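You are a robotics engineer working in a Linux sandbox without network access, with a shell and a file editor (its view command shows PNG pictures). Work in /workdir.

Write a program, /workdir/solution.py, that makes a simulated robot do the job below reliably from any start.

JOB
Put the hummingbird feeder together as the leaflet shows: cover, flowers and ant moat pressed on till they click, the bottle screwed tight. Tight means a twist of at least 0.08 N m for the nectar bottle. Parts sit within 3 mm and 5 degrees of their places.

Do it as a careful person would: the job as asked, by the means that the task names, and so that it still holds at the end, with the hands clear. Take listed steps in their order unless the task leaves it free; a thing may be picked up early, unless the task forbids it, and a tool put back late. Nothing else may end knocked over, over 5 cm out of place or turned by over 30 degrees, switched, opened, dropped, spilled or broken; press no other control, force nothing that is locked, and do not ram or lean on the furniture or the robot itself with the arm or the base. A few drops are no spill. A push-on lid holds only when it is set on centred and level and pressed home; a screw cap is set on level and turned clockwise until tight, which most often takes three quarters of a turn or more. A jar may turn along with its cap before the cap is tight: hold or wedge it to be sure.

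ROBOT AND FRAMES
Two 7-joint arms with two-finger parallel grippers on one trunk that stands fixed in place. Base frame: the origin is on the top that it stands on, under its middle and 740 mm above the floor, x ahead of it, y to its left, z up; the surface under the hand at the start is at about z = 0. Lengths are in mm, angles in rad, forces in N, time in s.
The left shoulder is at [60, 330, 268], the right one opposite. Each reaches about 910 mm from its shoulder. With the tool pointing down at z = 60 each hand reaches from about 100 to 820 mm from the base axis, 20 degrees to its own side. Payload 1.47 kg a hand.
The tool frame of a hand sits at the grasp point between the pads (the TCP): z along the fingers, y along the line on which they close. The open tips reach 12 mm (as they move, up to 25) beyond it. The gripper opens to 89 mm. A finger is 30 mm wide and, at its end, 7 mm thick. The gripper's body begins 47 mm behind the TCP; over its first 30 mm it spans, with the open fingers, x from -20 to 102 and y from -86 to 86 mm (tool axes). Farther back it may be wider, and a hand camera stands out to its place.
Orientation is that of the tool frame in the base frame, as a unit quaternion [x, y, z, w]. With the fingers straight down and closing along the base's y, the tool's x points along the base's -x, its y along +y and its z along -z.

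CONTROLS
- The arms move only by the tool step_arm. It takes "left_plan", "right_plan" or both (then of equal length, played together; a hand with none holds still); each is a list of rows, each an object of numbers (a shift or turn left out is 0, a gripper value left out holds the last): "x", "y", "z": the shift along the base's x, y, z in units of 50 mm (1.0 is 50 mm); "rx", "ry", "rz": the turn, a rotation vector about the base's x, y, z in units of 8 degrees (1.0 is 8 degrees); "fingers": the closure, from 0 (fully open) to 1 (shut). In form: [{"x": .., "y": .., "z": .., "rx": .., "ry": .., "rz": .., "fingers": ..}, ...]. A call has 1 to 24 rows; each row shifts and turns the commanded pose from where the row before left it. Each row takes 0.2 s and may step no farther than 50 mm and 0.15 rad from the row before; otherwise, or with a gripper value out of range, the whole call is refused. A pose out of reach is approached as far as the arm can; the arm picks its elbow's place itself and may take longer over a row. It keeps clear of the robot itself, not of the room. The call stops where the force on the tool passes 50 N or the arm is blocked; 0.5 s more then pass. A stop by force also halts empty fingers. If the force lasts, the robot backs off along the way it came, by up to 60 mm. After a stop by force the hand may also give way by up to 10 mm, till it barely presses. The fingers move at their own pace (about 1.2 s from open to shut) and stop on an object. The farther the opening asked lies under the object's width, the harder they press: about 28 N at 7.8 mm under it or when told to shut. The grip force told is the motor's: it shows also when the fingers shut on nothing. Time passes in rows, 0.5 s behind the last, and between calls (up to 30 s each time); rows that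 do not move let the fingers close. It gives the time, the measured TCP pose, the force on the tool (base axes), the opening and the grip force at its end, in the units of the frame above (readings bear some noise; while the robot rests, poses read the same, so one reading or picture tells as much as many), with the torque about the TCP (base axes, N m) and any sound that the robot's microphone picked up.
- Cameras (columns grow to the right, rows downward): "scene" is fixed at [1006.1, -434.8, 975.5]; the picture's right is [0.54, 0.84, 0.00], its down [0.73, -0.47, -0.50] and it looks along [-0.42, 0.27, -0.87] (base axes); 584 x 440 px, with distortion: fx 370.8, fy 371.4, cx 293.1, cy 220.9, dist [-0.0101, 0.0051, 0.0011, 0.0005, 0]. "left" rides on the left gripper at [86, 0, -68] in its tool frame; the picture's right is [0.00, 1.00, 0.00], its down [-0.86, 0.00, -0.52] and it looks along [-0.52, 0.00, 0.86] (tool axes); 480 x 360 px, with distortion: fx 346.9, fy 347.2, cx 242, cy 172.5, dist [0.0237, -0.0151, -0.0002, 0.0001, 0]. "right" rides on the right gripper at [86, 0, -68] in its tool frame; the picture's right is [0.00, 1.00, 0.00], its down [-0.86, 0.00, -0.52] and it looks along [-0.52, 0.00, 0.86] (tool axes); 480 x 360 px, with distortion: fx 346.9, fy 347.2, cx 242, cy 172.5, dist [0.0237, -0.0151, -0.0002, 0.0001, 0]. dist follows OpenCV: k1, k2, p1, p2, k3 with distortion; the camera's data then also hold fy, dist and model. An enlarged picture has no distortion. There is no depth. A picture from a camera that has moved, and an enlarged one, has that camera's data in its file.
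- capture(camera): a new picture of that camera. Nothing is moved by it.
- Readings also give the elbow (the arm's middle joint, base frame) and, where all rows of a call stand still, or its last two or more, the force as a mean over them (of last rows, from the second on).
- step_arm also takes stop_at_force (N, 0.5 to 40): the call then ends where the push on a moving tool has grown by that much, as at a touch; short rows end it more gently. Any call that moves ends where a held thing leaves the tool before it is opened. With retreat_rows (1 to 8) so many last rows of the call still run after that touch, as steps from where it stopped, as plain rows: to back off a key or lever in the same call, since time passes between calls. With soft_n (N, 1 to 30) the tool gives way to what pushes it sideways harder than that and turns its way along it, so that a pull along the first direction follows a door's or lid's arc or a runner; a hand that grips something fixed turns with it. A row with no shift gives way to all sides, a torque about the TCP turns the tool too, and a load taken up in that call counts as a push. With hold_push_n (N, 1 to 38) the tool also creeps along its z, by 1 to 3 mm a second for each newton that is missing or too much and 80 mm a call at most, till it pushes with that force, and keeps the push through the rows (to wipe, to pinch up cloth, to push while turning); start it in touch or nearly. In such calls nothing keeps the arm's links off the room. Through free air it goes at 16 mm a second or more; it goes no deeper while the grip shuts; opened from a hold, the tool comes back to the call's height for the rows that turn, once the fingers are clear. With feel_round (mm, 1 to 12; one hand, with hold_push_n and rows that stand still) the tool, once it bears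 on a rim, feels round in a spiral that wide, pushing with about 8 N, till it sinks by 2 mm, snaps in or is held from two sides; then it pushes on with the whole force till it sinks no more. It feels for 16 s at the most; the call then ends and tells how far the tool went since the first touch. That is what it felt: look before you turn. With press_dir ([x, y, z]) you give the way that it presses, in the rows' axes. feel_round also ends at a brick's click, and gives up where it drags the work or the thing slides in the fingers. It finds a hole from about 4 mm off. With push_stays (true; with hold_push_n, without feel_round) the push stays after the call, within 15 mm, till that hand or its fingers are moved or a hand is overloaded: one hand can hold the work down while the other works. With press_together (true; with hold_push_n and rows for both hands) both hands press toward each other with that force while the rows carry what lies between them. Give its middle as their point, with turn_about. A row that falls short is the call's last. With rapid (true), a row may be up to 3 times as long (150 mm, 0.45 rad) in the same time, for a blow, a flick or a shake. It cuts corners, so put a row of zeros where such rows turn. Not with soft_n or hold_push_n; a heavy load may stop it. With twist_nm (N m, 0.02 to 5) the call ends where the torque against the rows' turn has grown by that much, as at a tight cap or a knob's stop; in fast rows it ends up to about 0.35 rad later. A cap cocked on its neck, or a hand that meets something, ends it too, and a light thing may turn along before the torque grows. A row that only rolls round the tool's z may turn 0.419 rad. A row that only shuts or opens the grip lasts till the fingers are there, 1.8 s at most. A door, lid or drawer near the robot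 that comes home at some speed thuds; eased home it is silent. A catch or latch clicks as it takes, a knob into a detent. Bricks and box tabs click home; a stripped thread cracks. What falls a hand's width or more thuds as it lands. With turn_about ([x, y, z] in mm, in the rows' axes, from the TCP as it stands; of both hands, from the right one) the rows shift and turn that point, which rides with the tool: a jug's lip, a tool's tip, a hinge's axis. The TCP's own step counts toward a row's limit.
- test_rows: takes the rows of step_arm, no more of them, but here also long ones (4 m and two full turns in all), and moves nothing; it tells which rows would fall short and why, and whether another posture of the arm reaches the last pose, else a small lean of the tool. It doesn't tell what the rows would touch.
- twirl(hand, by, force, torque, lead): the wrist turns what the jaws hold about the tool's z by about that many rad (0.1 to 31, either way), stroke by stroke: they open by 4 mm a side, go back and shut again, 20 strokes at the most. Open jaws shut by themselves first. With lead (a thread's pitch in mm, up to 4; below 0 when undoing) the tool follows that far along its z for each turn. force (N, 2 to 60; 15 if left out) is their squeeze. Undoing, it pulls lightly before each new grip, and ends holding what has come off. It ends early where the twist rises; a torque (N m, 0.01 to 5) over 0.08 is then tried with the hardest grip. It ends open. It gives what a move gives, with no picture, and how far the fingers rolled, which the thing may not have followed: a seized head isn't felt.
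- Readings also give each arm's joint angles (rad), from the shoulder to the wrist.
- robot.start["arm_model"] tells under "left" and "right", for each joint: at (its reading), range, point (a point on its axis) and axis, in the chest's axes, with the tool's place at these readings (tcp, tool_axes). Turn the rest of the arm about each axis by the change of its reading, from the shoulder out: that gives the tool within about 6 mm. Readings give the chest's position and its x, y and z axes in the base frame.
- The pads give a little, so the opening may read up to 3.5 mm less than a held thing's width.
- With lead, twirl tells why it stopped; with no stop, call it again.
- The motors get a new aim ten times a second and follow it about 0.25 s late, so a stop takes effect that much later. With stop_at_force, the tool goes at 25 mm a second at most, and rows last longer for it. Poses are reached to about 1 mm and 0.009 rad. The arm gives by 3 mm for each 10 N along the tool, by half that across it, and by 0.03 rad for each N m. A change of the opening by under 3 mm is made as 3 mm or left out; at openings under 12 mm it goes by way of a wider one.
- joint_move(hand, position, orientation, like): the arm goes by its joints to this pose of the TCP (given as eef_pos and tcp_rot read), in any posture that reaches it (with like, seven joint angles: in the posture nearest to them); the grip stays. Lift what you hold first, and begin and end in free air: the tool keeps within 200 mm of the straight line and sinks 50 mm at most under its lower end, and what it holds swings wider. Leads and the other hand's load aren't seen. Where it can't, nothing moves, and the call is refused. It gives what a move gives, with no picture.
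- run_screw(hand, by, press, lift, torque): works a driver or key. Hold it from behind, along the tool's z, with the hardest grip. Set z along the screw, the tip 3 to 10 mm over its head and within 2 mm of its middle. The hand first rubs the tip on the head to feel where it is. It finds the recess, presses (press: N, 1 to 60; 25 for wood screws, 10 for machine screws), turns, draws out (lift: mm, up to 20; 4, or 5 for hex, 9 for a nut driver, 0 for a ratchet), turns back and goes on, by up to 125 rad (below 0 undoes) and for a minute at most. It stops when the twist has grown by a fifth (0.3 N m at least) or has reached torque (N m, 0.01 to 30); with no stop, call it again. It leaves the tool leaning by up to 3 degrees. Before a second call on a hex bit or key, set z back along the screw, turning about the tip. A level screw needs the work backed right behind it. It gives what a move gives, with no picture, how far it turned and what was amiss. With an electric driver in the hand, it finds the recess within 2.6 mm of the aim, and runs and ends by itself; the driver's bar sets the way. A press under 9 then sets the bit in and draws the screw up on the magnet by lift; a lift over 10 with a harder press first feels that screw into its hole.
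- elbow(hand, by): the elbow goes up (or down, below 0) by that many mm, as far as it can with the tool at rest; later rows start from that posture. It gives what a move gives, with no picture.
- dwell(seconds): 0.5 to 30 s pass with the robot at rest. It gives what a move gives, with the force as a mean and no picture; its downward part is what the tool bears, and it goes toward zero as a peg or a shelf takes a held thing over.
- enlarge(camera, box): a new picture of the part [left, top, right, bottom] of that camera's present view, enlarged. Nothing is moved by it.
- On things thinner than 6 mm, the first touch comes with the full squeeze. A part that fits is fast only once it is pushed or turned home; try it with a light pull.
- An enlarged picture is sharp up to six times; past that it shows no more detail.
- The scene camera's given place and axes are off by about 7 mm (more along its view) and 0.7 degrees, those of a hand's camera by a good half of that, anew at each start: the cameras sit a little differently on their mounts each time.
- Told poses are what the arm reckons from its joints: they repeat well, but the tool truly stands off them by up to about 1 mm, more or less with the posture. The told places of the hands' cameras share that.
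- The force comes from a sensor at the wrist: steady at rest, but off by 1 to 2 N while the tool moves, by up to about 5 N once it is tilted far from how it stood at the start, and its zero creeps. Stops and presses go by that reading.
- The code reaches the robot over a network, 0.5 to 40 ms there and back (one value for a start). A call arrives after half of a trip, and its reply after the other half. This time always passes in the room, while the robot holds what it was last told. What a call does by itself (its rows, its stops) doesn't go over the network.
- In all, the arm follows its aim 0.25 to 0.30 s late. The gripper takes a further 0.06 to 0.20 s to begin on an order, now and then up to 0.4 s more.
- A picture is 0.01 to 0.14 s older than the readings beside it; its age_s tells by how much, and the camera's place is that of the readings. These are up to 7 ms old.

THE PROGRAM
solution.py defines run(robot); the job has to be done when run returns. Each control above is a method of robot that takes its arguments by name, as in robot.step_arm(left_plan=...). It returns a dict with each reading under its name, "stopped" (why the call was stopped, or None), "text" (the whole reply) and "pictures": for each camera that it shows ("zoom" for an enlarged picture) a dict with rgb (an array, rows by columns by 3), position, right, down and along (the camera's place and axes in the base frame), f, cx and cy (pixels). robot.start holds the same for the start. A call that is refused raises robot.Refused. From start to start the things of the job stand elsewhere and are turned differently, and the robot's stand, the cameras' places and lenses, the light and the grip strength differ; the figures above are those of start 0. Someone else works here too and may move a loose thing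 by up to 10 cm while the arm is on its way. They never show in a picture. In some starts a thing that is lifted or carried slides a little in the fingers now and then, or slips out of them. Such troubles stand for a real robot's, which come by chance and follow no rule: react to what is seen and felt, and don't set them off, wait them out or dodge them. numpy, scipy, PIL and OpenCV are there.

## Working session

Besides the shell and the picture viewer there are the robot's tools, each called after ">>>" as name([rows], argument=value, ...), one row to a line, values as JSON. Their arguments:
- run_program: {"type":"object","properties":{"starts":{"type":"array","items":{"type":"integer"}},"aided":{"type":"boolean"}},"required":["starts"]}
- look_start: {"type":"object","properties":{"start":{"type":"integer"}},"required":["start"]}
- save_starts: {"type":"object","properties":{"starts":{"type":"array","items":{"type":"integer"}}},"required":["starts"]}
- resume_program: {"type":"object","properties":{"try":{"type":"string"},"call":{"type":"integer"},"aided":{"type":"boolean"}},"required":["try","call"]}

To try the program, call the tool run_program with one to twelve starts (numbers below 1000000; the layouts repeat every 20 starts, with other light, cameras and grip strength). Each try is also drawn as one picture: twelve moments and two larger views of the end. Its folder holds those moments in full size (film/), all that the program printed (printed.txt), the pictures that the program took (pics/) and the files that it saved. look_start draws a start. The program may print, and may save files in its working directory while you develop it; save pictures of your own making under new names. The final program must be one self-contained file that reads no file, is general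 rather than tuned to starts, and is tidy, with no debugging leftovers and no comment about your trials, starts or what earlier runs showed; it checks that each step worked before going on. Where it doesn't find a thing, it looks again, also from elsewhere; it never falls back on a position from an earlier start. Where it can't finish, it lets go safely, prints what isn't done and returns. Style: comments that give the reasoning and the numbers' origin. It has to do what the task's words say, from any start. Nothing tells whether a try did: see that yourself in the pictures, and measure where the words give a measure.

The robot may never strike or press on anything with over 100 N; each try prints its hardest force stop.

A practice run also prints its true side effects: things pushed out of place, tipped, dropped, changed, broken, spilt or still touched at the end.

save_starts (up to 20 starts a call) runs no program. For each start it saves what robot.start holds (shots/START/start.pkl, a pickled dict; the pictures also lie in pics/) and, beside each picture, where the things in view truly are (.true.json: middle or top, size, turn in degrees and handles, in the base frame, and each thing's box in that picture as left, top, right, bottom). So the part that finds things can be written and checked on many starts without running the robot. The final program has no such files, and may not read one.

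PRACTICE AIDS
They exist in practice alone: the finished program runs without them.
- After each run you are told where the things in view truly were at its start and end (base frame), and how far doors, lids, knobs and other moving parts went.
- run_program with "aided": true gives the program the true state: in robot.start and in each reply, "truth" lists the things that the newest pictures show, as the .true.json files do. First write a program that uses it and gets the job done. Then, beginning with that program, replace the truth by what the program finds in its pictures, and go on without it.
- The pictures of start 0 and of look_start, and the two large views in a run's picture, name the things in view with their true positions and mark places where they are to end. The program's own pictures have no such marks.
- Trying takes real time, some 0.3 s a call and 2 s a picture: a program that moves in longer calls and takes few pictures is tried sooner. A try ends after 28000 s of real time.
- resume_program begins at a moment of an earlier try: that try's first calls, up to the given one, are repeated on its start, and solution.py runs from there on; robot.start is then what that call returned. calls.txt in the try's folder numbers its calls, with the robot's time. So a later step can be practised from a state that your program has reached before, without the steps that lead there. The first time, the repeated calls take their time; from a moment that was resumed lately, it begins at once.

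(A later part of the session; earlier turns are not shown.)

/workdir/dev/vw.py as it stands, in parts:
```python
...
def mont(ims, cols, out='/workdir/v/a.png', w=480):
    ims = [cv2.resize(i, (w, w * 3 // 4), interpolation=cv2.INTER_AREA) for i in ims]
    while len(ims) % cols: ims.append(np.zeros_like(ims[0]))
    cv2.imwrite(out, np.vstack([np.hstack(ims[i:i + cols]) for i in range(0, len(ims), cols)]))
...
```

```bash
cd /workdir && awk '$1>195 && $1<380' runs/037_start212/log.txt | grep "SEE identify flower\|PLAN\|PRINT\|sweep\|SPOT" | cut -c1-140; export PYTHONPATH=dev:$PYTHONPATH; python3 - <<'E'
from vw import *
import glob
fs=[glob.glob(f'/workdir/runs/037_start212/ov/{i:03d}_*')[0] for i in (79,87,93,94)]
ims=[cv2.imread(f) for f in fs]+[cv2.imread(f) for f in sorted(glob.glob('/workdir/runs/037_start212/film/*.png'))[:5:4]]
mont(ims,3)
E
```

```text
200.9 PRINT DROP flower [224. -84. 139.]
202.1 PRINT the flowers: forced drop
205.6 SEE identify flower v51 [ 323.  -106.3   12.3] tilt 0.0 low -0.0 share 1.00 err [-1.  -0.3 -0.7] tilt 0 
205.6 PLAN flower ('left', 'grip 1', array([ 344.9, -249.1,   45. ]), 0.0, True) cpu 0.2
227.2 SEE identify flower v56 [ 136.5 -272.4   12.3] tilt 0.0 low -0.1 share 0.99 err [-0.5  0.6 -0.7] tilt 0 
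227.2 PLAN flower None cpu 0.2
227.2 PLAN flower None cpu 0.7
236.1 PLAN flower ('left', 'grip 12', array([ 295., -120.,    0.]), 0, False) cpu 0.6
261.7 SEE identify flower v59 [149.4  59.8  12.3] tilt 0.0 low -0.1 share 1.00 err [-0.6  0.8 -0.7] tilt 0 
261.7 PLAN flower ('left', 'grip 1', array([ 289.4, -224.1,   45. ]), 0.0, True) cpu 0.2
277.1 PRINT DROP flower [ 266. -184.  137.]
278.2 PRINT the flowers: forced drop
283.3 SEE identify flower v62 [ 212.6 -131.5   10.9] tilt 121.6 low -1.1 share 0.95 err [-1.4  0.5 -0.1] tilt 124 
283.3 PLAN flower None cpu 0.2
283.3 PLAN flower ('left', 'grip 41', array([235.,   0.,   0.]), None, False) cpu 1.0
305.9 SEE identify flower v65 [ 295.2 -120.1   12.3] tilt 0.0 low -0.0 share 0.95 err [ 0.2 -0.1 -0.7] tilt 0 
305.9 PLAN flower ('left', 'grip 1', array([ 289.4, -224.1,   45. ]), 0.0, True) cpu 0.2
328.9 SEE identify flower v70 [ 290.9 -173.1   45.4] tilt 180.0 low 33.0 share 0.06 err [ -1.1  47.9 -12.6] tilt 0 LOW
336.5 SPOT flower None v73
338.4 SPOT flower [  -9.4 -265.9   12.3] v74
346.3 SEE identify flower v75 [ -21.3 -279.2   10.9] tilt 123.1 low -1.0 share 0.98 err [-0.3  0.8 -0.1] tilt 124 
346.3 PLAN flower None cpu 0.2
346.3 PLAN flower None cpu 0.8
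357.2 PLAN flower None cpu 0.8
359.8 PLAN flower None cpu 0.7
359.8 PRINT the flowers: no hand gets at the flower
364.7 SEE identify flower v76 [235.3   0.4  12. ] tilt 123.8 low -0.0 share 0.95 err [-0.7  0.4  1. ] tilt 124 
364.7 PLAN flower None cpu 0.2
364.7 PLAN flower ('left', 'grip 19', array([ 295., -105.,    0.]), 0.9, False) cpu 0.5
```

View /workdir/v/a.png

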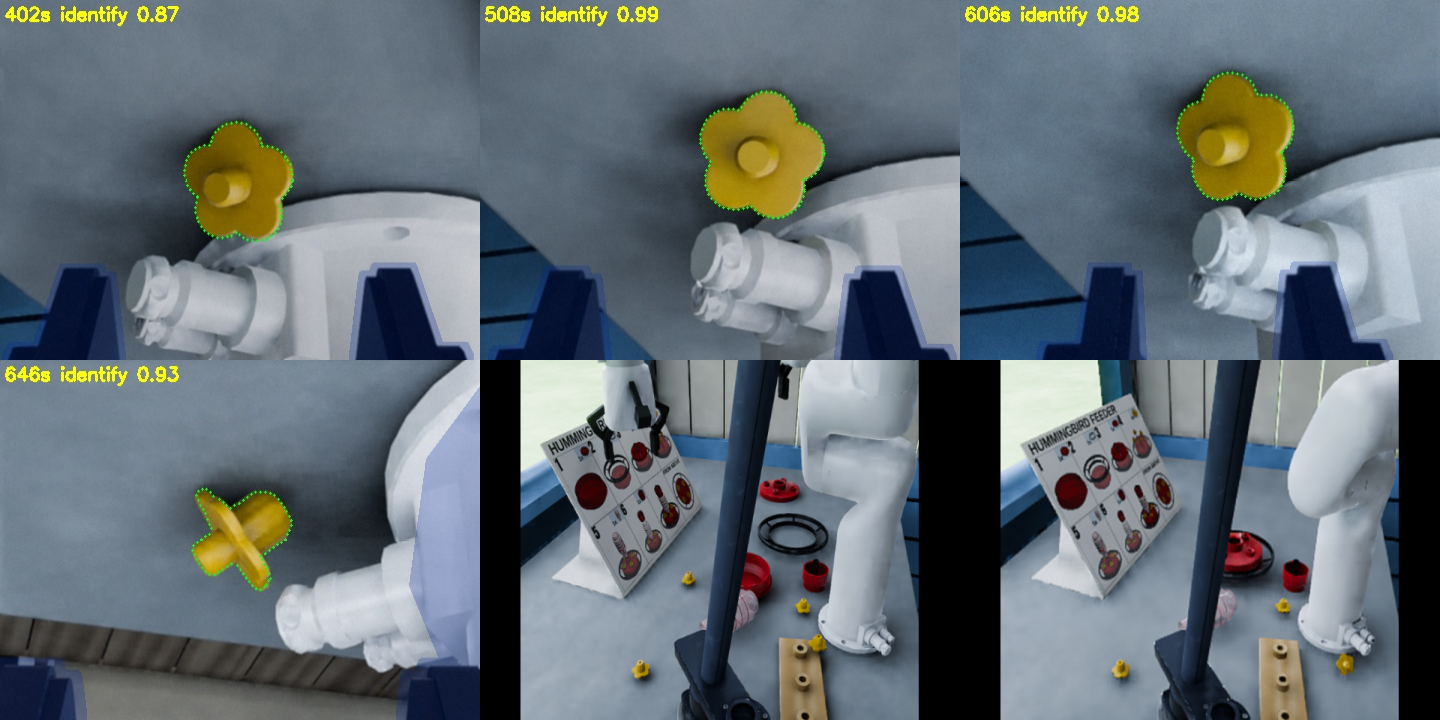

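```bash
cd /workdir && for f in runs/0[1-3][0-9]_*/log.txt; do if grep -q "PRINT the bottle.*\(left the tool\|slipped\)" $f; then echo "== $f"; grep -B5 -A14 "PRINT the bottle.*\(left the tool\|slipped\)" $f | grep "left the\|SEE identify bottle\|SPOT\|heard\|lift<pick" | cut -c1-135; fi; done; for r in 201 202 204 215 216; do echo == $r;  grep -B3 -A22 "DROP bottle" runs/037_start$r/log.txt | grep "DROP\|heard\|SEE identify bottle\|SPOT" | cut -c1-175| sed 's/F \[.*q7//'; done
```

```text
== runs/016_start5/log.txt
449.4 SPOT bottle [364.2 -64.6  27. ] v155
451.7 SEE identify bottle v156 [357.8 -30.   27.2] tilt 89.3 low -0.0 share 0.29 err [ -7.2 -16.  -17.8] tilt 118 LOW
452.9   #413 leg<reach<survey r [368.3 -66.3 167.9] tilt 16 F [-0.3  0.2  1.6] Tz -0.02 w 50.5 q7 -1.18  STOP stopped (right hand): the
452.9 PRINT the bottle: the right arm was stopped: stopped (right hand): the held thing left the tool; the commanded pose is now the me
454.3 SPOT bottle [370.2   5.4  27. ] v157
456.5 SEE identify bottle v158 [366.6  -5.7  27.2] tilt 89.2 low -0.0 share 0.51 err [  5.6  -5.7 -11.8] tilt 108 
467.5 SPOT bottle None v160
== runs/026_start15/log.txt
260.6   #221 line<lift<pick l [324.4 344.7  96.2] tilt 15 F [ 0.3  0.  -0.4] Tz -0.02 w 53.2 q7 -1.55   
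262.4   #223 leg<reach<carry l [420.7 139.1 149.7] tilt 14 F [ 0.2 -0.3  0.4] Tz 0.0 w 20.0 q7 -1.24  STOP stopped (left hand): the hel
262.4 PRINT the bottle: the left arm was stopped: stopped (left hand): the held thing left the tool; the commanded pose is now the meas
266.8 SEE identify bottle v64 [435.4 207.2  27. ] tilt 90.0 low -0.0 share 0.99 err [-0.6  0.2  0. ] tilt 90 
277.7   #235 line<lift<pick l [425.8 194.2  87.3] tilt 33 F [-0.4 -0.2  0. ] Tz -0.03 w 53.2 q7 -1.88   
== runs/030_start48/log.txt
237.9   #216 line<lift<pick l [853.  293.7  89.1] tilt 25 F [-0.3 -0.3  0. ] Tz 0.02 w 52.8 q7 -0.94   
241.8   #219 joint_move<leg<reach l [722.8 198.1 114.3] tilt 25 F [-0.4 -1.2  0.3] Tz 0.05 w 14.8 q7 0.64  STOP stopped (left hand): th
241.8 PRINT the bottle: the left arm was stopped: stopped (left hand): the held thing left the tool; the commanded pose is now the meas
246.5 SEE identify bottle v66 [739.7 159.7  27. ] tilt 90.0 low -0.0 share 0.06 err [21.7 92.7  0. ] tilt 90 LOW
250.0 SPOT bottle [736.1  61.7  27. ] v67
252.6 SEE identify bottle v68 [718.7  64.1  27. ] tilt 88.8 low -0.5 share 0.90 err [ 0.7 -2.9 -0. ] tilt 90 
== runs/035_start1011/log.txt
248.5   #218 line<lift<pick l [666.  179.2  84.3] tilt 42 F [-1.1  0.4  0.7] Tz -0.09 w 52.8 q7 -2.06   
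250.2   #220 joint_move<leg<reach l [666.1 179.1  84.3] tilt 42 F [-0.9  0.4  0.9] Tz -0.1 w 0.0 q7 -2.06  STOP stopped (left hand): th
250.2 PRINT the bottle: the left arm was stopped: stopped (left hand): the held thing left the tool; the commanded pose is now the meas
254.8 SEE identify bottle v66 [661.8 222.   27.1] tilt 90.5 low -0.3 share 0.87 err [-0.2  0.   0.1] tilt 90 
265.4   #232 line<lift<pick l [654.2 208.7  85.8] tilt 31 F [-0.5  0.6 -0.3] Tz -0.05 w 52.8 q7 -1.87   
== runs/035_start1013/log.txt
259.4   #235 line<lift<pick l [234.7  44.   86.9] tilt 30 F [ 0.4  0.  -1. ] Tz -0.01 w 52.8 q7 -2.17   
260.1   #237 joint_move<leg<reach l [234.2  43.2  87.2] tilt 30 F [ 0.4 -0.4 -0.2] Tz 0.01 w 31.3 q7 -2.17  STOP stopped (left hand): t
260.1 PRINT the bottle: the left arm was stopped: stopped (left hand): the held thing left the tool; the commanded pose is now the meas
265.8 SEE identify bottle v70 [285.5  55.2  26.9] tilt 90.8 low -0.7 share 0.88 err [ 0.5  0.2 -0.1] tilt 90 
277.8   #248 line<lift<pick l [268.6  51.8  83. ] tilt 45 F [ 0.8  0.1 -0.9] Tz -0.02 w 52.8 q7 -2.47   
== 201
411.4   #336 fingers<leg<reach l [268.6 -33.7 108.6] tilt 13  -0.85   heard: thud
412.5 PRINT DROP bottle [269. -34. 109.]
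419.6 SEE identify bottle v105 [237.    0.2  34.6] tilt 101.5 low -0.0 share -0.05 err [341.  529.2 747.6] tilt 90 LOW
421.7 SPOT bottle None v106
424.1 SPOT bottle None v107
== 202
510.7 PRINT DROP bottle [358. 412.  94.]
517.3 SEE identify bottle v129 [369.6 392.2  26.9] tilt 90.4 low -0.3 share 0.92 err [-0.4 -0.8 -0.1] tilt 90 
== 204
388.9   #323 leg<reach<carry l [468.2 384.2 145.7] tilt 0  -1.65   heard: thud
390.7 PRINT DROP bottle [468. 385. 146.]
397.3 SEE identify bottle v88 [504.1 352.8  34.6] tilt 101.5 low -0.0 share -0.02 err [ 105.1 -177.2    7.6] tilt 90 LOW
399.1 SPOT bottle [404.8 520.6  27. ] v89
401.3 SEE identify bottle v90 [398.2 529.3  27. ] tilt 90.8 low -0.6 share 0.88 err [-0.8 -0.7 -0. ] tilt 90 
== 215
362.5   #309 leg<reach<carry l [486.  113.3 201. ] tilt 36  1.12   heard: thud, thud
363.2   #310 fingers<leg<reach l [485.9 113.2 201.2] tilt 36  1.12   heard: thud
364.3 PRINT DROP bottle [486. 113. 201.]
373.5 SEE identify bottle v85 [519.2  14.5  34.6] tilt 101.5 low -0.0 share 0.06 err [ 64.2 116.5 747.6] tilt 90 LOW
379.7 SPOT bottle None v86
380.6 SPOT bottle None v87
== 216
358.7 PRINT DROP bottle [360. -21. 137.]
360.5   #301 fingers<leg<reach l [360.4 -20.8 136.6] tilt 39  0.10   heard: thud, thud
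368.7 SEE identify bottle v88 [350.1 -31.5  34.6] tilt 101.4 low 0.0 share 0.06 err [-216.9    6.5  747.6] tilt 90 LOW
371.1 SPOT bottle None v89
373.8 SPOT bottle None v90
```

```bash
cd /workdir; ls; wc -l src/*; ls runs | tail -20
```

```text
__pycache__
build.sh
dev
exp
mont.py
pics
runs
shots
solution.py
src
start0
tv.py
v
   115 src/10_base.py
   332 src/20_arm.py
   143 src/30_view.py
   122 src/32_shapes.py
   141 src/33_kinds.py
   142 src/34_fit.py
   306 src/36_find.py
   295 src/40_rig.py
   373 src/50_table.py
   690 src/60_job.py
  2659 total
036_start102
036_start103
036_start104
036_start105
036_start106
036_start107
036_start108
036_start111
036_start112
036_start119
037_start100
037_start201
037_start202
037_start203
037_start204
037_start208
037_start209
037_start212
037_start215
037_start216
```

```bash
cd /workdir; cat src/10_base* src/20_arm*
```

```text
"""Assembles the hummingbird feeder in the leaflet's order: ring, cover, flowers, bottle, moat.

The hands' cameras survey the table. Each part is then measured in a close-up, by fitting its shape to
the picture's edges, and taken with a grip that also suits its seat. Over the feeder both are measured
again, and the part is lowered by touch. A push fit counts as home when its click is heard, the bottle
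when the wrist feels the twist.

Lengths are mm, forces N and angles rad. A pose is a pair (position, 3x3 rotation) in the base frame.
Figures of the robot come from its description and its arm model, those of the parts from close-ups.
Costs only rank choices that are all feasible: a cost of 1 stands for one mild drawback.
"""
from contextlib import suppress
from dataclasses import dataclass, replace
from functools import cached_property
from itertools import product

import cv2
import numpy as np
from scipy.spatial.transform import Rotation

X, Y, Z = np.eye(3)
HANDS = ('left', 'right')
DOWN = np.diag([-1.0, 1.0, -1.0])  # fingers down, closing along y, camera on the robot's side
OPEN = 89.0  # the gripper's widest opening
TALL = 75.0  # over every loose part: the 54 mm bottle on the 12 mm drying board lies lower


class Failed(Exception):
    """A step did not work; it may be tried again."""


class NoWay(Failed):
    """No clear posture or path was found."""


class Missing(Failed):
    """A part was sought in vain."""


class Blocked(Failed):
    """Something unknown was touched at a place."""

    def __init__(self, why, place):
        super().__init__(why)
        self.place = place


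def vec(*values):
    return np.array(values, float)


def unit(v):
    return v / (np.linalg.norm(v, axis=-1, keepdims=True) + 1e-12)


def length(v):
    return float(np.linalg.norm(v))


def turn(rotvec):
    return Rotation.from_rotvec(rotvec).as_matrix()


def turn_between(start, end):
    return Rotation.from_matrix(end @ start.T).as_rotvec()


def heading(angle):
    return vec(np.cos(angle), np.sin(angle), 0)


def azimuth(v):
    return float(np.arctan2(v[1], v[0]))


def angle_between(a, b):
    return float(np.arccos(np.clip(unit(a) @ unit(b), -1, 1)))


def swing(a, b):
    """The smallest rotation that takes direction a to direction b."""
    axis = np.cross(a, b)
    if length(axis) < 1e-9:
        axis = np.cross(a, X if abs(a[0]) < 0.9 else Y)
    return turn(unit(axis) * angle_between(a, b))


def around(count, start=0.0):
    return start + np.arange(count) * 2 * np.pi / count


COMPASS = np.array([heading(angle) for angle in around(16)])


def compose(a, b):
    return a[0] + a[1] @ b[0], a[1] @ b[1]


def invert(a):
    return -a[1].T @ a[0], a[1].T


def shifted(pose, by):
    return pose[0] + by, pose[1]


def best_of(fits):
    """Of tuples that begin with a pose and its merit, the best."""
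    return max(fits, key=lambda each: each[1])


def tip_reach(width):
    """How far the finger tips stand beyond the TCP: they swing on 55 mm links, from 12 mm
    when open to 25 mm when nearly shut."""
    return np.sqrt(55.0 ** 2 - (width / 2 - 9.0) ** 2) - 30.0


# ---------------------------------------------------------------- arm model and path planning

# The chain of robot.start["arm_model"] with all joints turned back to zero: joints 1, 3, 5, 7
# turn about their link's z, the others about y. The left arm counts the z joints backward.
SHOULDER = {'left': vec(60, 330, 268), 'right': vec(60, -330, 268)}
SENSE = {'left': vec(-1, 1, -1, 1, -1, 1, -1), 'right': np.ones(7)}
LINKS = np.array([[0, 0, 0], [0, 0, 0], [0, 0, 293], [52.5, 0, 0], [-77.5, 0, 342.5], [0, 0, 0],
                  [-76, 0, 97]])
FLANGE_TO_TCP = 149.8
WRIST_TO_TCP = LINKS[6, 2] + FLANGE_TO_TCP
UPPER_ARM, FOREARM = length(LINKS[2] + LINKS[3]), length(LINKS[4])
# The joints' ranges less 0.1 rad. Joint 4 also stays bent: the arm does not stretch fully.
JOINT_LOW = vec(-2.95, -1.92, -2.95, 0.73, -2.95, -1.56, -2.95)
JOINT_HIGH = vec(2.95, 1.96, 2.95, 3.06, 2.95, 3.0, 2.95)
ELBOW_SWINGS = (0, 0.5, -0.5, 1.0, -1.0, 1.5, -1.5)  # the angles of joint 3 that are tried

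# Balls that fill the left arm's outline as the scene camera shows it: link, x, y, z, radius.
# The right arm is its mirror image.
ARM_BALLS = np.array([
    (0, 0, 0, -240, 62), (0, 0, 0, -170, 50), (0, 0, 0, -115, 50), (0, 0, 0, -60, 50),
    (0, 0, 10, 0, 55), (1, 0, -80, 0, 56), (1, 0, -76, 65, 53), (1, 0, -55, 125, 50),
    (1, 0, 0, 150, 48), (2, 0, 0, -90, 48), (2, 25, 0, -45, 48), (2, 52, -10, 0, 54),
    (3, 0, 76, 0, 54), (3, -35, 70, 45, 51), (3, -70, 55, 95, 47), (3, -77, 0, 115, 46),
    (3, -77, 0, 170, 43), (4, 0, 0, -120, 43), (4, 0, 45, -70, 40), (4, 0, 58, 0, 47),
    (5, 0, -20, 0, 47), (5, -76, 0, -5, 49), (5, -76, 0, 45, 47), (5, -76, 0, 90, 45)], float)
ARM_LINK = ARM_BALLS[:, 0].astype(int)
# The robot's camera mast on the base origin: foot, bracket, backward-leaning tube and head.
MAST_BALLS = np.array(
    [(0, 0, 20, 50), (0, 0, 60, 44), (30, 0, 100, 34), (-30, 0, 100, 36), (-80, 0, 100, 36),
     (-130, 0, 800, 85)] + [(-10 - 0.254 * h, 0, 110 + h, 26) for h in range(0, 640, 35)], float)
# The robot itself keeps the fingers 85 mm from the axes of the arms' feet.
FOOT_GUARDS = np.array([(*at[:2], z, 78.5) for at in SHOULDER.values() for z in (5, 35, 65, 95)])
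NO_BALLS = np.zeros((0, 4))


def hand_balls(width):
    """Balls (x, y, z, radius) that fill the gripper and its camera, in the tool frame. They get finer
    toward the finger tips, which are 30 mm wide and 7 mm thick and have to pass closest to things."""
    tip, half = tip_reach(width), width / 2
    balls = [(45, 0, -105, 16), (66, 0, -90, 14), (86, 0, -73, 23)]
    for side in (-1, 1):
        balls += [(0, 14 * side, -122, 40), (0, 18 * side, -84, 38),
                  (0, side * (38 + half * 0.6), tip - 70, 20), (0, side * (half + 20), tip - 46, 17)]
        for x in (-11.5, 0, 11.5):
            balls += [(x, side * (half + 3.5), tip - up, 3.7) for up in (3.7, 12, 22)]
        balls += [(0, side * (half + 7), tip - up, 8) for up in (16, 28)]
    return np.array(balls, float)


def chain(hand, joints):
    """Origins and rotations of the seven links for a batch of joint vectors."""
    joints = np.atleast_2d(joints) * SENSE[hand]
    at = np.tile(SHOULDER[hand], (len(joints), 1))
    rot = np.tile(np.eye(3), (len(joints), 1, 1))
    origins, rotations = [], []
    for i in range(7):
        at = at + rot @ LINKS[i]
        c, s = np.cos(joints[:, i, None]), np.sin(joints[:, i, None])
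        x, y, z = rot[..., 0], rot[..., 1], rot[..., 2]
        rot = np.stack([c * x - s * z, y, s * x + c * z] if i % 2 else
                       [c * x + s * y, c * y - s * x, z], -1)
        origins.append(at)
        rotations.append(rot)
    return np.stack(origins, 1), np.stack(rotations, 1)


def tool_of(origins, rotations):
    """The tool's poses. Its frame is the last link's, turned half round."""
    return origins[:, 6] + rotations[:, 6, :, 2] * FLANGE_TO_TCP, rotations[:, 6] * vec(-1, -1, 1)


def tool_at(hand, joints):
    position, rotation = tool_of(*chain(hand, joints))
    return position[0], rotation[0]


def arm_centres(hand, origins, rotations):
    offsets = ARM_BALLS[:, 1:4] * vec(1, np.sign(SHOULDER[hand][1]), 1)
    return origins[:, ARM_LINK] + np.einsum('nmij,mj->nmi', rotations[:, ARM_LINK], offsets)


def placed(balls, positions, rotations):
    """The balls' centres for each of a batch of poses."""
    return positions[:, None] + np.einsum('nij,mj->nmi', rotations, balls[:, :3])


def robot_balls(hand, joints, width):
    links = chain(hand, joints)
    gripper = hand_balls(width)
    return np.vstack([np.c_[arm_centres(hand, *links)[0], ARM_BALLS[:, 4]],
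                      np.c_[placed(gripper, *tool_of(*links))[0], gripper[:, 3]]])


def first_postures(hand, positions, rotations, swings, flips):
    """Closed-form postures that ignore the wrist's 76 mm offset; Newton steps finish them."""
    wrist = positions - rotations[:, :, 2] * WRIST_TO_TCP - SHOULDER[hand]
    far = np.clip(np.linalg.norm(wrist, axis=1), 170, 620)  # the elbow neither folded nor stretched
    # By the law of cosines. With the elbow's offsets the arm is straightest at a bend of 0.4.
    bend = 0.4 + np.arccos((far ** 2 - UPPER_ARM ** 2 - FOREARM ** 2) / (2 * UPPER_ARM * FOREARM))
    out = LINKS[3, 0] + LINKS[4, 0] * np.cos(bend) + LINKS[4, 2] * np.sin(bend)
    vx, vy = out * np.cos(swings), out * np.sin(swings)
    vz = LINKS[2, 2] - LINKS[4, 0] * np.sin(bend) + LINKS[4, 2] * np.cos(bend)
    lean = np.arccos(np.clip(wrist[:, 2] / np.hypot(vx, vz), -0.95, 0.95)) - np.arctan2(vx, vz)
    joints = np.zeros((len(wrist), 7))
    joints[:, 0] = (np.arctan2(wrist[:, 1], wrist[:, 0])
                    - np.arctan2(vy, np.cos(lean) * vx + np.sin(lean) * vz))
    joints[:, 1], joints[:, 2], joints[:, 3] = lean, swings, bend
    rest = chain(hand, joints * SENSE[hand])[1][:, 3].transpose(0, 2, 1) @ (rotations * vec(-1, -1, 1))
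    joints[:, 4] = np.arctan2(flips * rest[:, 1, 2], flips * rest[:, 0, 2])
    joints[:, 5] = flips * np.arccos(np.clip(rest[:, 2, 2], -1, 1))
    joints[:, 6] = np.arctan2(flips * rest[:, 2, 1], -flips * rest[:, 2, 0])
    return joints * SENSE[hand]


def solve_joints(hand, positions, rotations, joints):
    """Damped Newton steps with joint 3, the elbow's swing, held. Also says which rows arrived, to
    0.06 mm. Shifts are divided by 300 mm, about a link's length, to weigh like turns."""
    joints, moving = joints.copy(), [0, 1, 3, 4, 5, 6]
    arrived, todo = np.zeros(len(joints), bool), np.arange(len(joints))
    for _ in range(25):
        origins, links = chain(hand, joints[todo])
        at, rot = tool_of(origins, links)
        error = np.c_[(positions[todo] - at) / 300, 0.5 * np.cross(rot, rotations[todo], axis=1).sum(2)]
        done = (np.abs(error).max(1) < 2e-4) & ((rot * rotations[todo]).sum((1, 2)) > 2.9)
        arrived[todo[done]] = True
        axes = np.stack([links[:, i, :, 2 - i % 2] * SENSE[hand][i] for i in moving], 1)
        slope = np.concatenate([np.cross(axes, at[:, None] - origins[:, moving]) / 300, axes], 2)
        step = np.linalg.solve(slope @ slope.transpose(0, 2, 1) + 1e-3 * np.eye(6),
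                               slope @ error[..., None])[..., 0]
        step *= np.minimum(1, 0.4 / (np.abs(step).max(1, keepdims=True) + 1e-9))
        todo, step = todo[~done], step[~done]
        if not len(todo):
            break
        joints[np.ix_(todo, moving)] += step
    joints = (joints + np.pi) % (2 * np.pi) - np.pi
    return joints, arrived & (joints > JOINT_LOW).all(1) & (joints < JOINT_HIGH).all(1)


def bulges(hand, start, end):
    """Whether the tool strays far on a straight leg in joint space. From 200 mm aside or 50 mm down
    joint_move takes a way of its own instead, which does not mind the room; a third is kept spare."""
    places = tool_of(*chain(hand, np.linspace(start, end, 25)))[0]
    aside = np.linalg.norm(places[:, None] - np.linspace(places[0], places[-1], 25), axis=-1).min(1)
    return aside.max() > 130 or places[:, 2].min() < places[[0, -1], 2].min() - 30


def ball_gaps(centres, radii, others):
    """Least gap of each row of balls to a fixed set of balls."""
    squares = ((centres ** 2).sum(-1)[..., None] - 2 * centres @ others[:, :3].T
               + (others[:, :3] ** 2).sum(-1))
    return ((np.sqrt(np.maximum(squares, 0)) - others[:, 3]).min(-1) - radii).min(-1)


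class Space:
    """What one arm must keep clear of, with its present opening and load.

    Things on the table are upright columns (x, y, radius, top). Walls are not measured: the arm
    stays inside a fence drawn round the places that are known to be free. Gaps come in three
    rows: to the table with what lies low on it, to what stands tall, and to the robot itself."""

    def __init__(self, hand, width, columns, fixed, free_discs, load, barred):
        self.hand, self.columns, self.fixed, self.barred = hand, columns, fixed, barred
        self.gripper = np.vstack([hand_balls(width), load])
        self.fence = (free_discs[:, :2] @ COMPASS[:, :2].T + free_discs[:, 2:]).max(0)

    def room_gaps(self, centres, radii):
        """The first two rows of gaps, for each single ball. Over 40 mm they need not be exact."""
        floor = np.minimum(centres[..., 2], (self.fence - centres @ COMPASS.T).min(-1)) - radii
        gaps = np.stack([floor, np.full(floor.shape, 99.0)])
        for tall, row in enumerate(gaps):
            columns = self.columns[(self.columns[:, 3] > TALL) == tall].astype('f4')
            low = centres[..., 2] - radii < columns[:, 3].max(initial=-99) + 40
            if len(columns) and low.any():
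                at = centres[low].astype('f4')
                beside = np.hypot(at[:, :1] - columns[:, 0], at[:, 1:2] - columns[:, 1]) - columns[:, 2]
                above = at[:, 2:] - columns[:, 3]
                near = np.where((beside > 0) & (above > 0), np.hypot(beside, above),
                                np.maximum(beside, above)).min(1)
                row[low] = np.minimum(row[low], near - np.broadcast_to(radii, low.shape)[low])
        return gaps

    def overlaps(self, positions, rotations):
        """How deep the tool and its load stand in things, summed over their balls."""
        gaps = self.room_gaps(placed(self.gripper, positions, rotations), self.gripper[:, 3])
        return np.maximum(-gaps.min(0), 0).sum(-1)

    def tool_gaps(self, positions, rotations):
        """The gaps of the tool and its load; those to the robot less 8 mm for its rough model."""
        centres, radii = placed(self.gripper, positions, rotations), self.gripper[:, 3]
        to_robot = ball_gaps(centres, radii, np.vstack([self.fixed, FOOT_GUARDS])) - 8
        return np.vstack([self.room_gaps(centres, radii).min(-1), to_robot])

    def way_gaps(self, positions, rotations, least):
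        """The tool's smallest gap on each way: at its stops, then between them, till it is under least."""
        count, stops = positions.shape[:2]
        gaps = np.full(count, np.inf)
        for share, stop in product((0, 0.5, 0.25, 0.75), range(stops)):
            open_ = gaps >= least
            if open_.any() and (stop or not share):
                at = (1 - share) * positions[open_, stop] + share * positions[open_, stop - 1]
                gaps[open_] = np.minimum(gaps[open_], self.tool_gaps(at, rotations[open_, stop]).min(0))
        return gaps

    def arm_gaps(self, joints):
        """The links' gaps, less 8 mm for the rough model."""
        links = chain(self.hand, joints)
        centres, radii = arm_centres(self.hand, *links), ARM_BALLS[:, 4]
        to_room = self.room_gaps(centres[:, ARM_LINK > 1], radii[ARM_LINK > 1]).min(-1)
        for posture in self.barred:  # each bars 0.25 rad round it
            to_room[1] = np.minimum(to_room[1], 200 * np.abs(joints - posture)[:, :6].max(1) - 42)
        to_robot = ball_gaps(centres[:, ARM_LINK > 0], radii[ARM_LINK > 0], self.fixed)
        outer = np.concatenate([centres[:, ARM_LINK > 3], placed(self.gripper, *tool_of(*links))], 1)
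        sizes = np.r_[radii[ARM_LINK > 3], self.gripper[:, 3]]
        for pick, own in ((slice(None), ARM_LINK < 2), (slice(-len(self.gripper), None), ARM_LINK == 3)):
            apart = np.linalg.norm(outer[:, pick, None] - centres[:, None, own], axis=-1) - radii[own]
            to_robot = np.minimum(to_robot, (apart.min(-1) - sizes[pick]).min(-1))
        return np.vstack([to_room, to_robot]) - 8

    def gaps(self, joints):
        return np.minimum(self.arm_gaps(joints), self.tool_gaps(*tool_of(*chain(self.hand, joints))))

    def postures(self, ways, now=None, least_gap=0.0):
        """For ways (equally long lists of poses, gone through in straight lines) the cost and the
        first joint vector of the best posture of each; the cost is infinite where none is clear.
        The cost favours room to spare, a raised elbow, joints off their ends and little travel."""
        positions = np.array([[pose[0] for pose in way] for way in ways])
        rotations = np.array([[pose[1] for pose in way] for way in ways])
        count, stops = positions.shape[:2]
        costs, best = np.full(count, np.inf), np.zeros((count, 7))
        room = self.way_gaps(positions, rotations, least_gap)
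        wrists = positions - rotations[..., 2] * WRIST_TO_TCP - SHOULDER[self.hand]
        # Upper arm, forearm and the wrist's offset come to 725 mm.
        usable = (room >= least_gap) & (np.linalg.norm(wrists, axis=-1).max(1) < 720)
        way, swings, flips = (grid.ravel() for grid in np.meshgrid(np.flatnonzero(usable), ELBOW_SWINGS,
                                                                  (1.0, -1.0), indexing='ij'))
        if not len(way):
            return costs, best
        first = joints = first_postures(self.hand, positions[way, 0], rotations[way, 0], swings, flips)
        cost = 0.5 * swings ** 2 + 0.6 * (flips < 0) + 0.12 * np.clip(8 - room[way], 0, None)
        for stop in range(stops):
            reached, good = solve_joints(self.hand, positions[way, stop], rotations[way, stop], joints)
            if stop:  # a jump of a joint means another posture, which no straight line leads to
                good &= np.abs(reached - joints).max(1) < 1.0
            way, cost, joints = way[good], cost[good], reached[good]
            first = first[good] if stop else joints
            if not len(way):
                return costs, best
            gaps = self.arm_gaps(joints).min(0)
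            spare = np.minimum(joints - JOINT_LOW, JOINT_HIGH - joints).min(1)
            strain = 0.05 * np.clip(25 - gaps, 0, None) + 4 * np.clip(0.25 - spare, 0, None)
            cost = cost + np.where(gaps > 0, strain / stops, np.inf)
        if now is not None:
            travel = np.abs(first - now)
            cost = cost + 0.2 * travel.max(1) + 0.05 * travel.sum(1)
        for i in np.argsort(-cost):
            costs[way[i]], best[way[i]] = cost[i], first[i]
        return costs, best

    def path(self, start, goal, trail, spare, search):
        """Joint vectors whose straight joint-space legs are clear by spare mm, or None. It tries
        the direct way, ways over the top and back along the trail; with search set, any way."""
        at_ends = self.gaps(np.array([start, goal])).T[..., None]
        # The robot's own way strays some mm from such a leg, and what is tall is easily upset.
        spares = spare * vec(1, 2.2, 1)[:, None]

        def free_share(a, b):
            """How much of a leg is clear. Steps per rad go by each joint's lever, for about 25 mm each."""
            steps = np.linspace(a, b, int(np.abs(b - a) @ vec(30, 30, 20, 20, 12, 12, 6)) + 3)
            # Right beside an end that itself has less to spare, less will do.
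            wanted = np.minimum(spares, np.minimum(*(
                gaps - 3 + 1.7 * spares * np.abs(steps - end).max(1)
                for gaps, end in zip(at_ends, (start, goal)))))
            for i in range(0, len(steps), 20):
                clear = (self.gaps(steps[i:i + 20]) >= wanted[:, i:i + 20]).all(0)
                if not clear.all():
                    return max(i + clear.argmin() - 1, 0) / (len(steps) - 1)
            return 1.0

        def raised(joints, by):
            at, rotation = tool_at(self.hand, joints)
            higher, good = solve_joints(self.hand, (at + by * Z)[None], rotation[None], joints[None])
            return list(higher[good])

        def shortened(nodes):
            legs, i = [], 0
            while i < len(nodes) - 1:
                i = next((j for j in range(len(nodes) - 1, i, -1)
                          if free_share(nodes[i], nodes[j]) == 1), None)
                if i is None:
                    return None
                legs.append(nodes[i])
            return legs

        if search:
            nodes = grown_path(start, goal, free_share)
            return nodes and shortened(nodes)
        for by, back in ((40, []), (110, []), (220, []), (110, trail[::-1])):
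            legs = shortened([start] + raised(start, by) + back + raised((start + goal) / 2, by)
                             + raised(goal, by) + [goal])
            if legs:
                return legs
        return None


def grown_path(start, goal, free_share):
    """Grows a tree from each end, one toward random postures and the other after it, till they
    meet. free_share(a, b) tells how much of the way from a to b is clear. The postures stay within
    0.9 rad of the ends, which keeps the arm from swinging wide."""
    random = np.random.default_rng(0)
    low = np.maximum(np.minimum(start, goal) - 0.9, JOINT_LOW)
    high = np.minimum(np.maximum(start, goal) + 0.9, JOINT_HIGH)
    trees = [[start]], [[goal]]  # each node is kept as the whole branch that leads to it

    def grow(tree, aim, most):
        branch = min(tree, key=lambda each: length(each[-1] - aim))
        step = (aim - branch[-1]) * min(1, most / (length(aim - branch[-1]) + 1e-9))
        share = free_share(branch[-1], branch[-1] + step)
        if share == 1 or share * length(step) > 0.05:
            tree.append(branch + [branch[-1] + share * step])
        return tree[-1][-1]

    for round_ in range(300):
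        leader, follower = trees[round_ % 2], trees[1 - round_ % 2]
        aim = random.uniform(low, high)
        if round_ % 6 > 1:  # mostly plain postures, with the elbow up and the fingers down
            aim[[2, 4, 5]] = 0, 0, np.clip(np.pi - aim[1] - aim[3], JOINT_LOW[5], JOINT_HIGH[5])
        reached = grow(leader, aim, 0.8)
        if length(grow(follower, reached, np.inf) - reached) < 1e-6:
            return trees[0][-1] + trees[1][-1][-2::-1]
    return None
```

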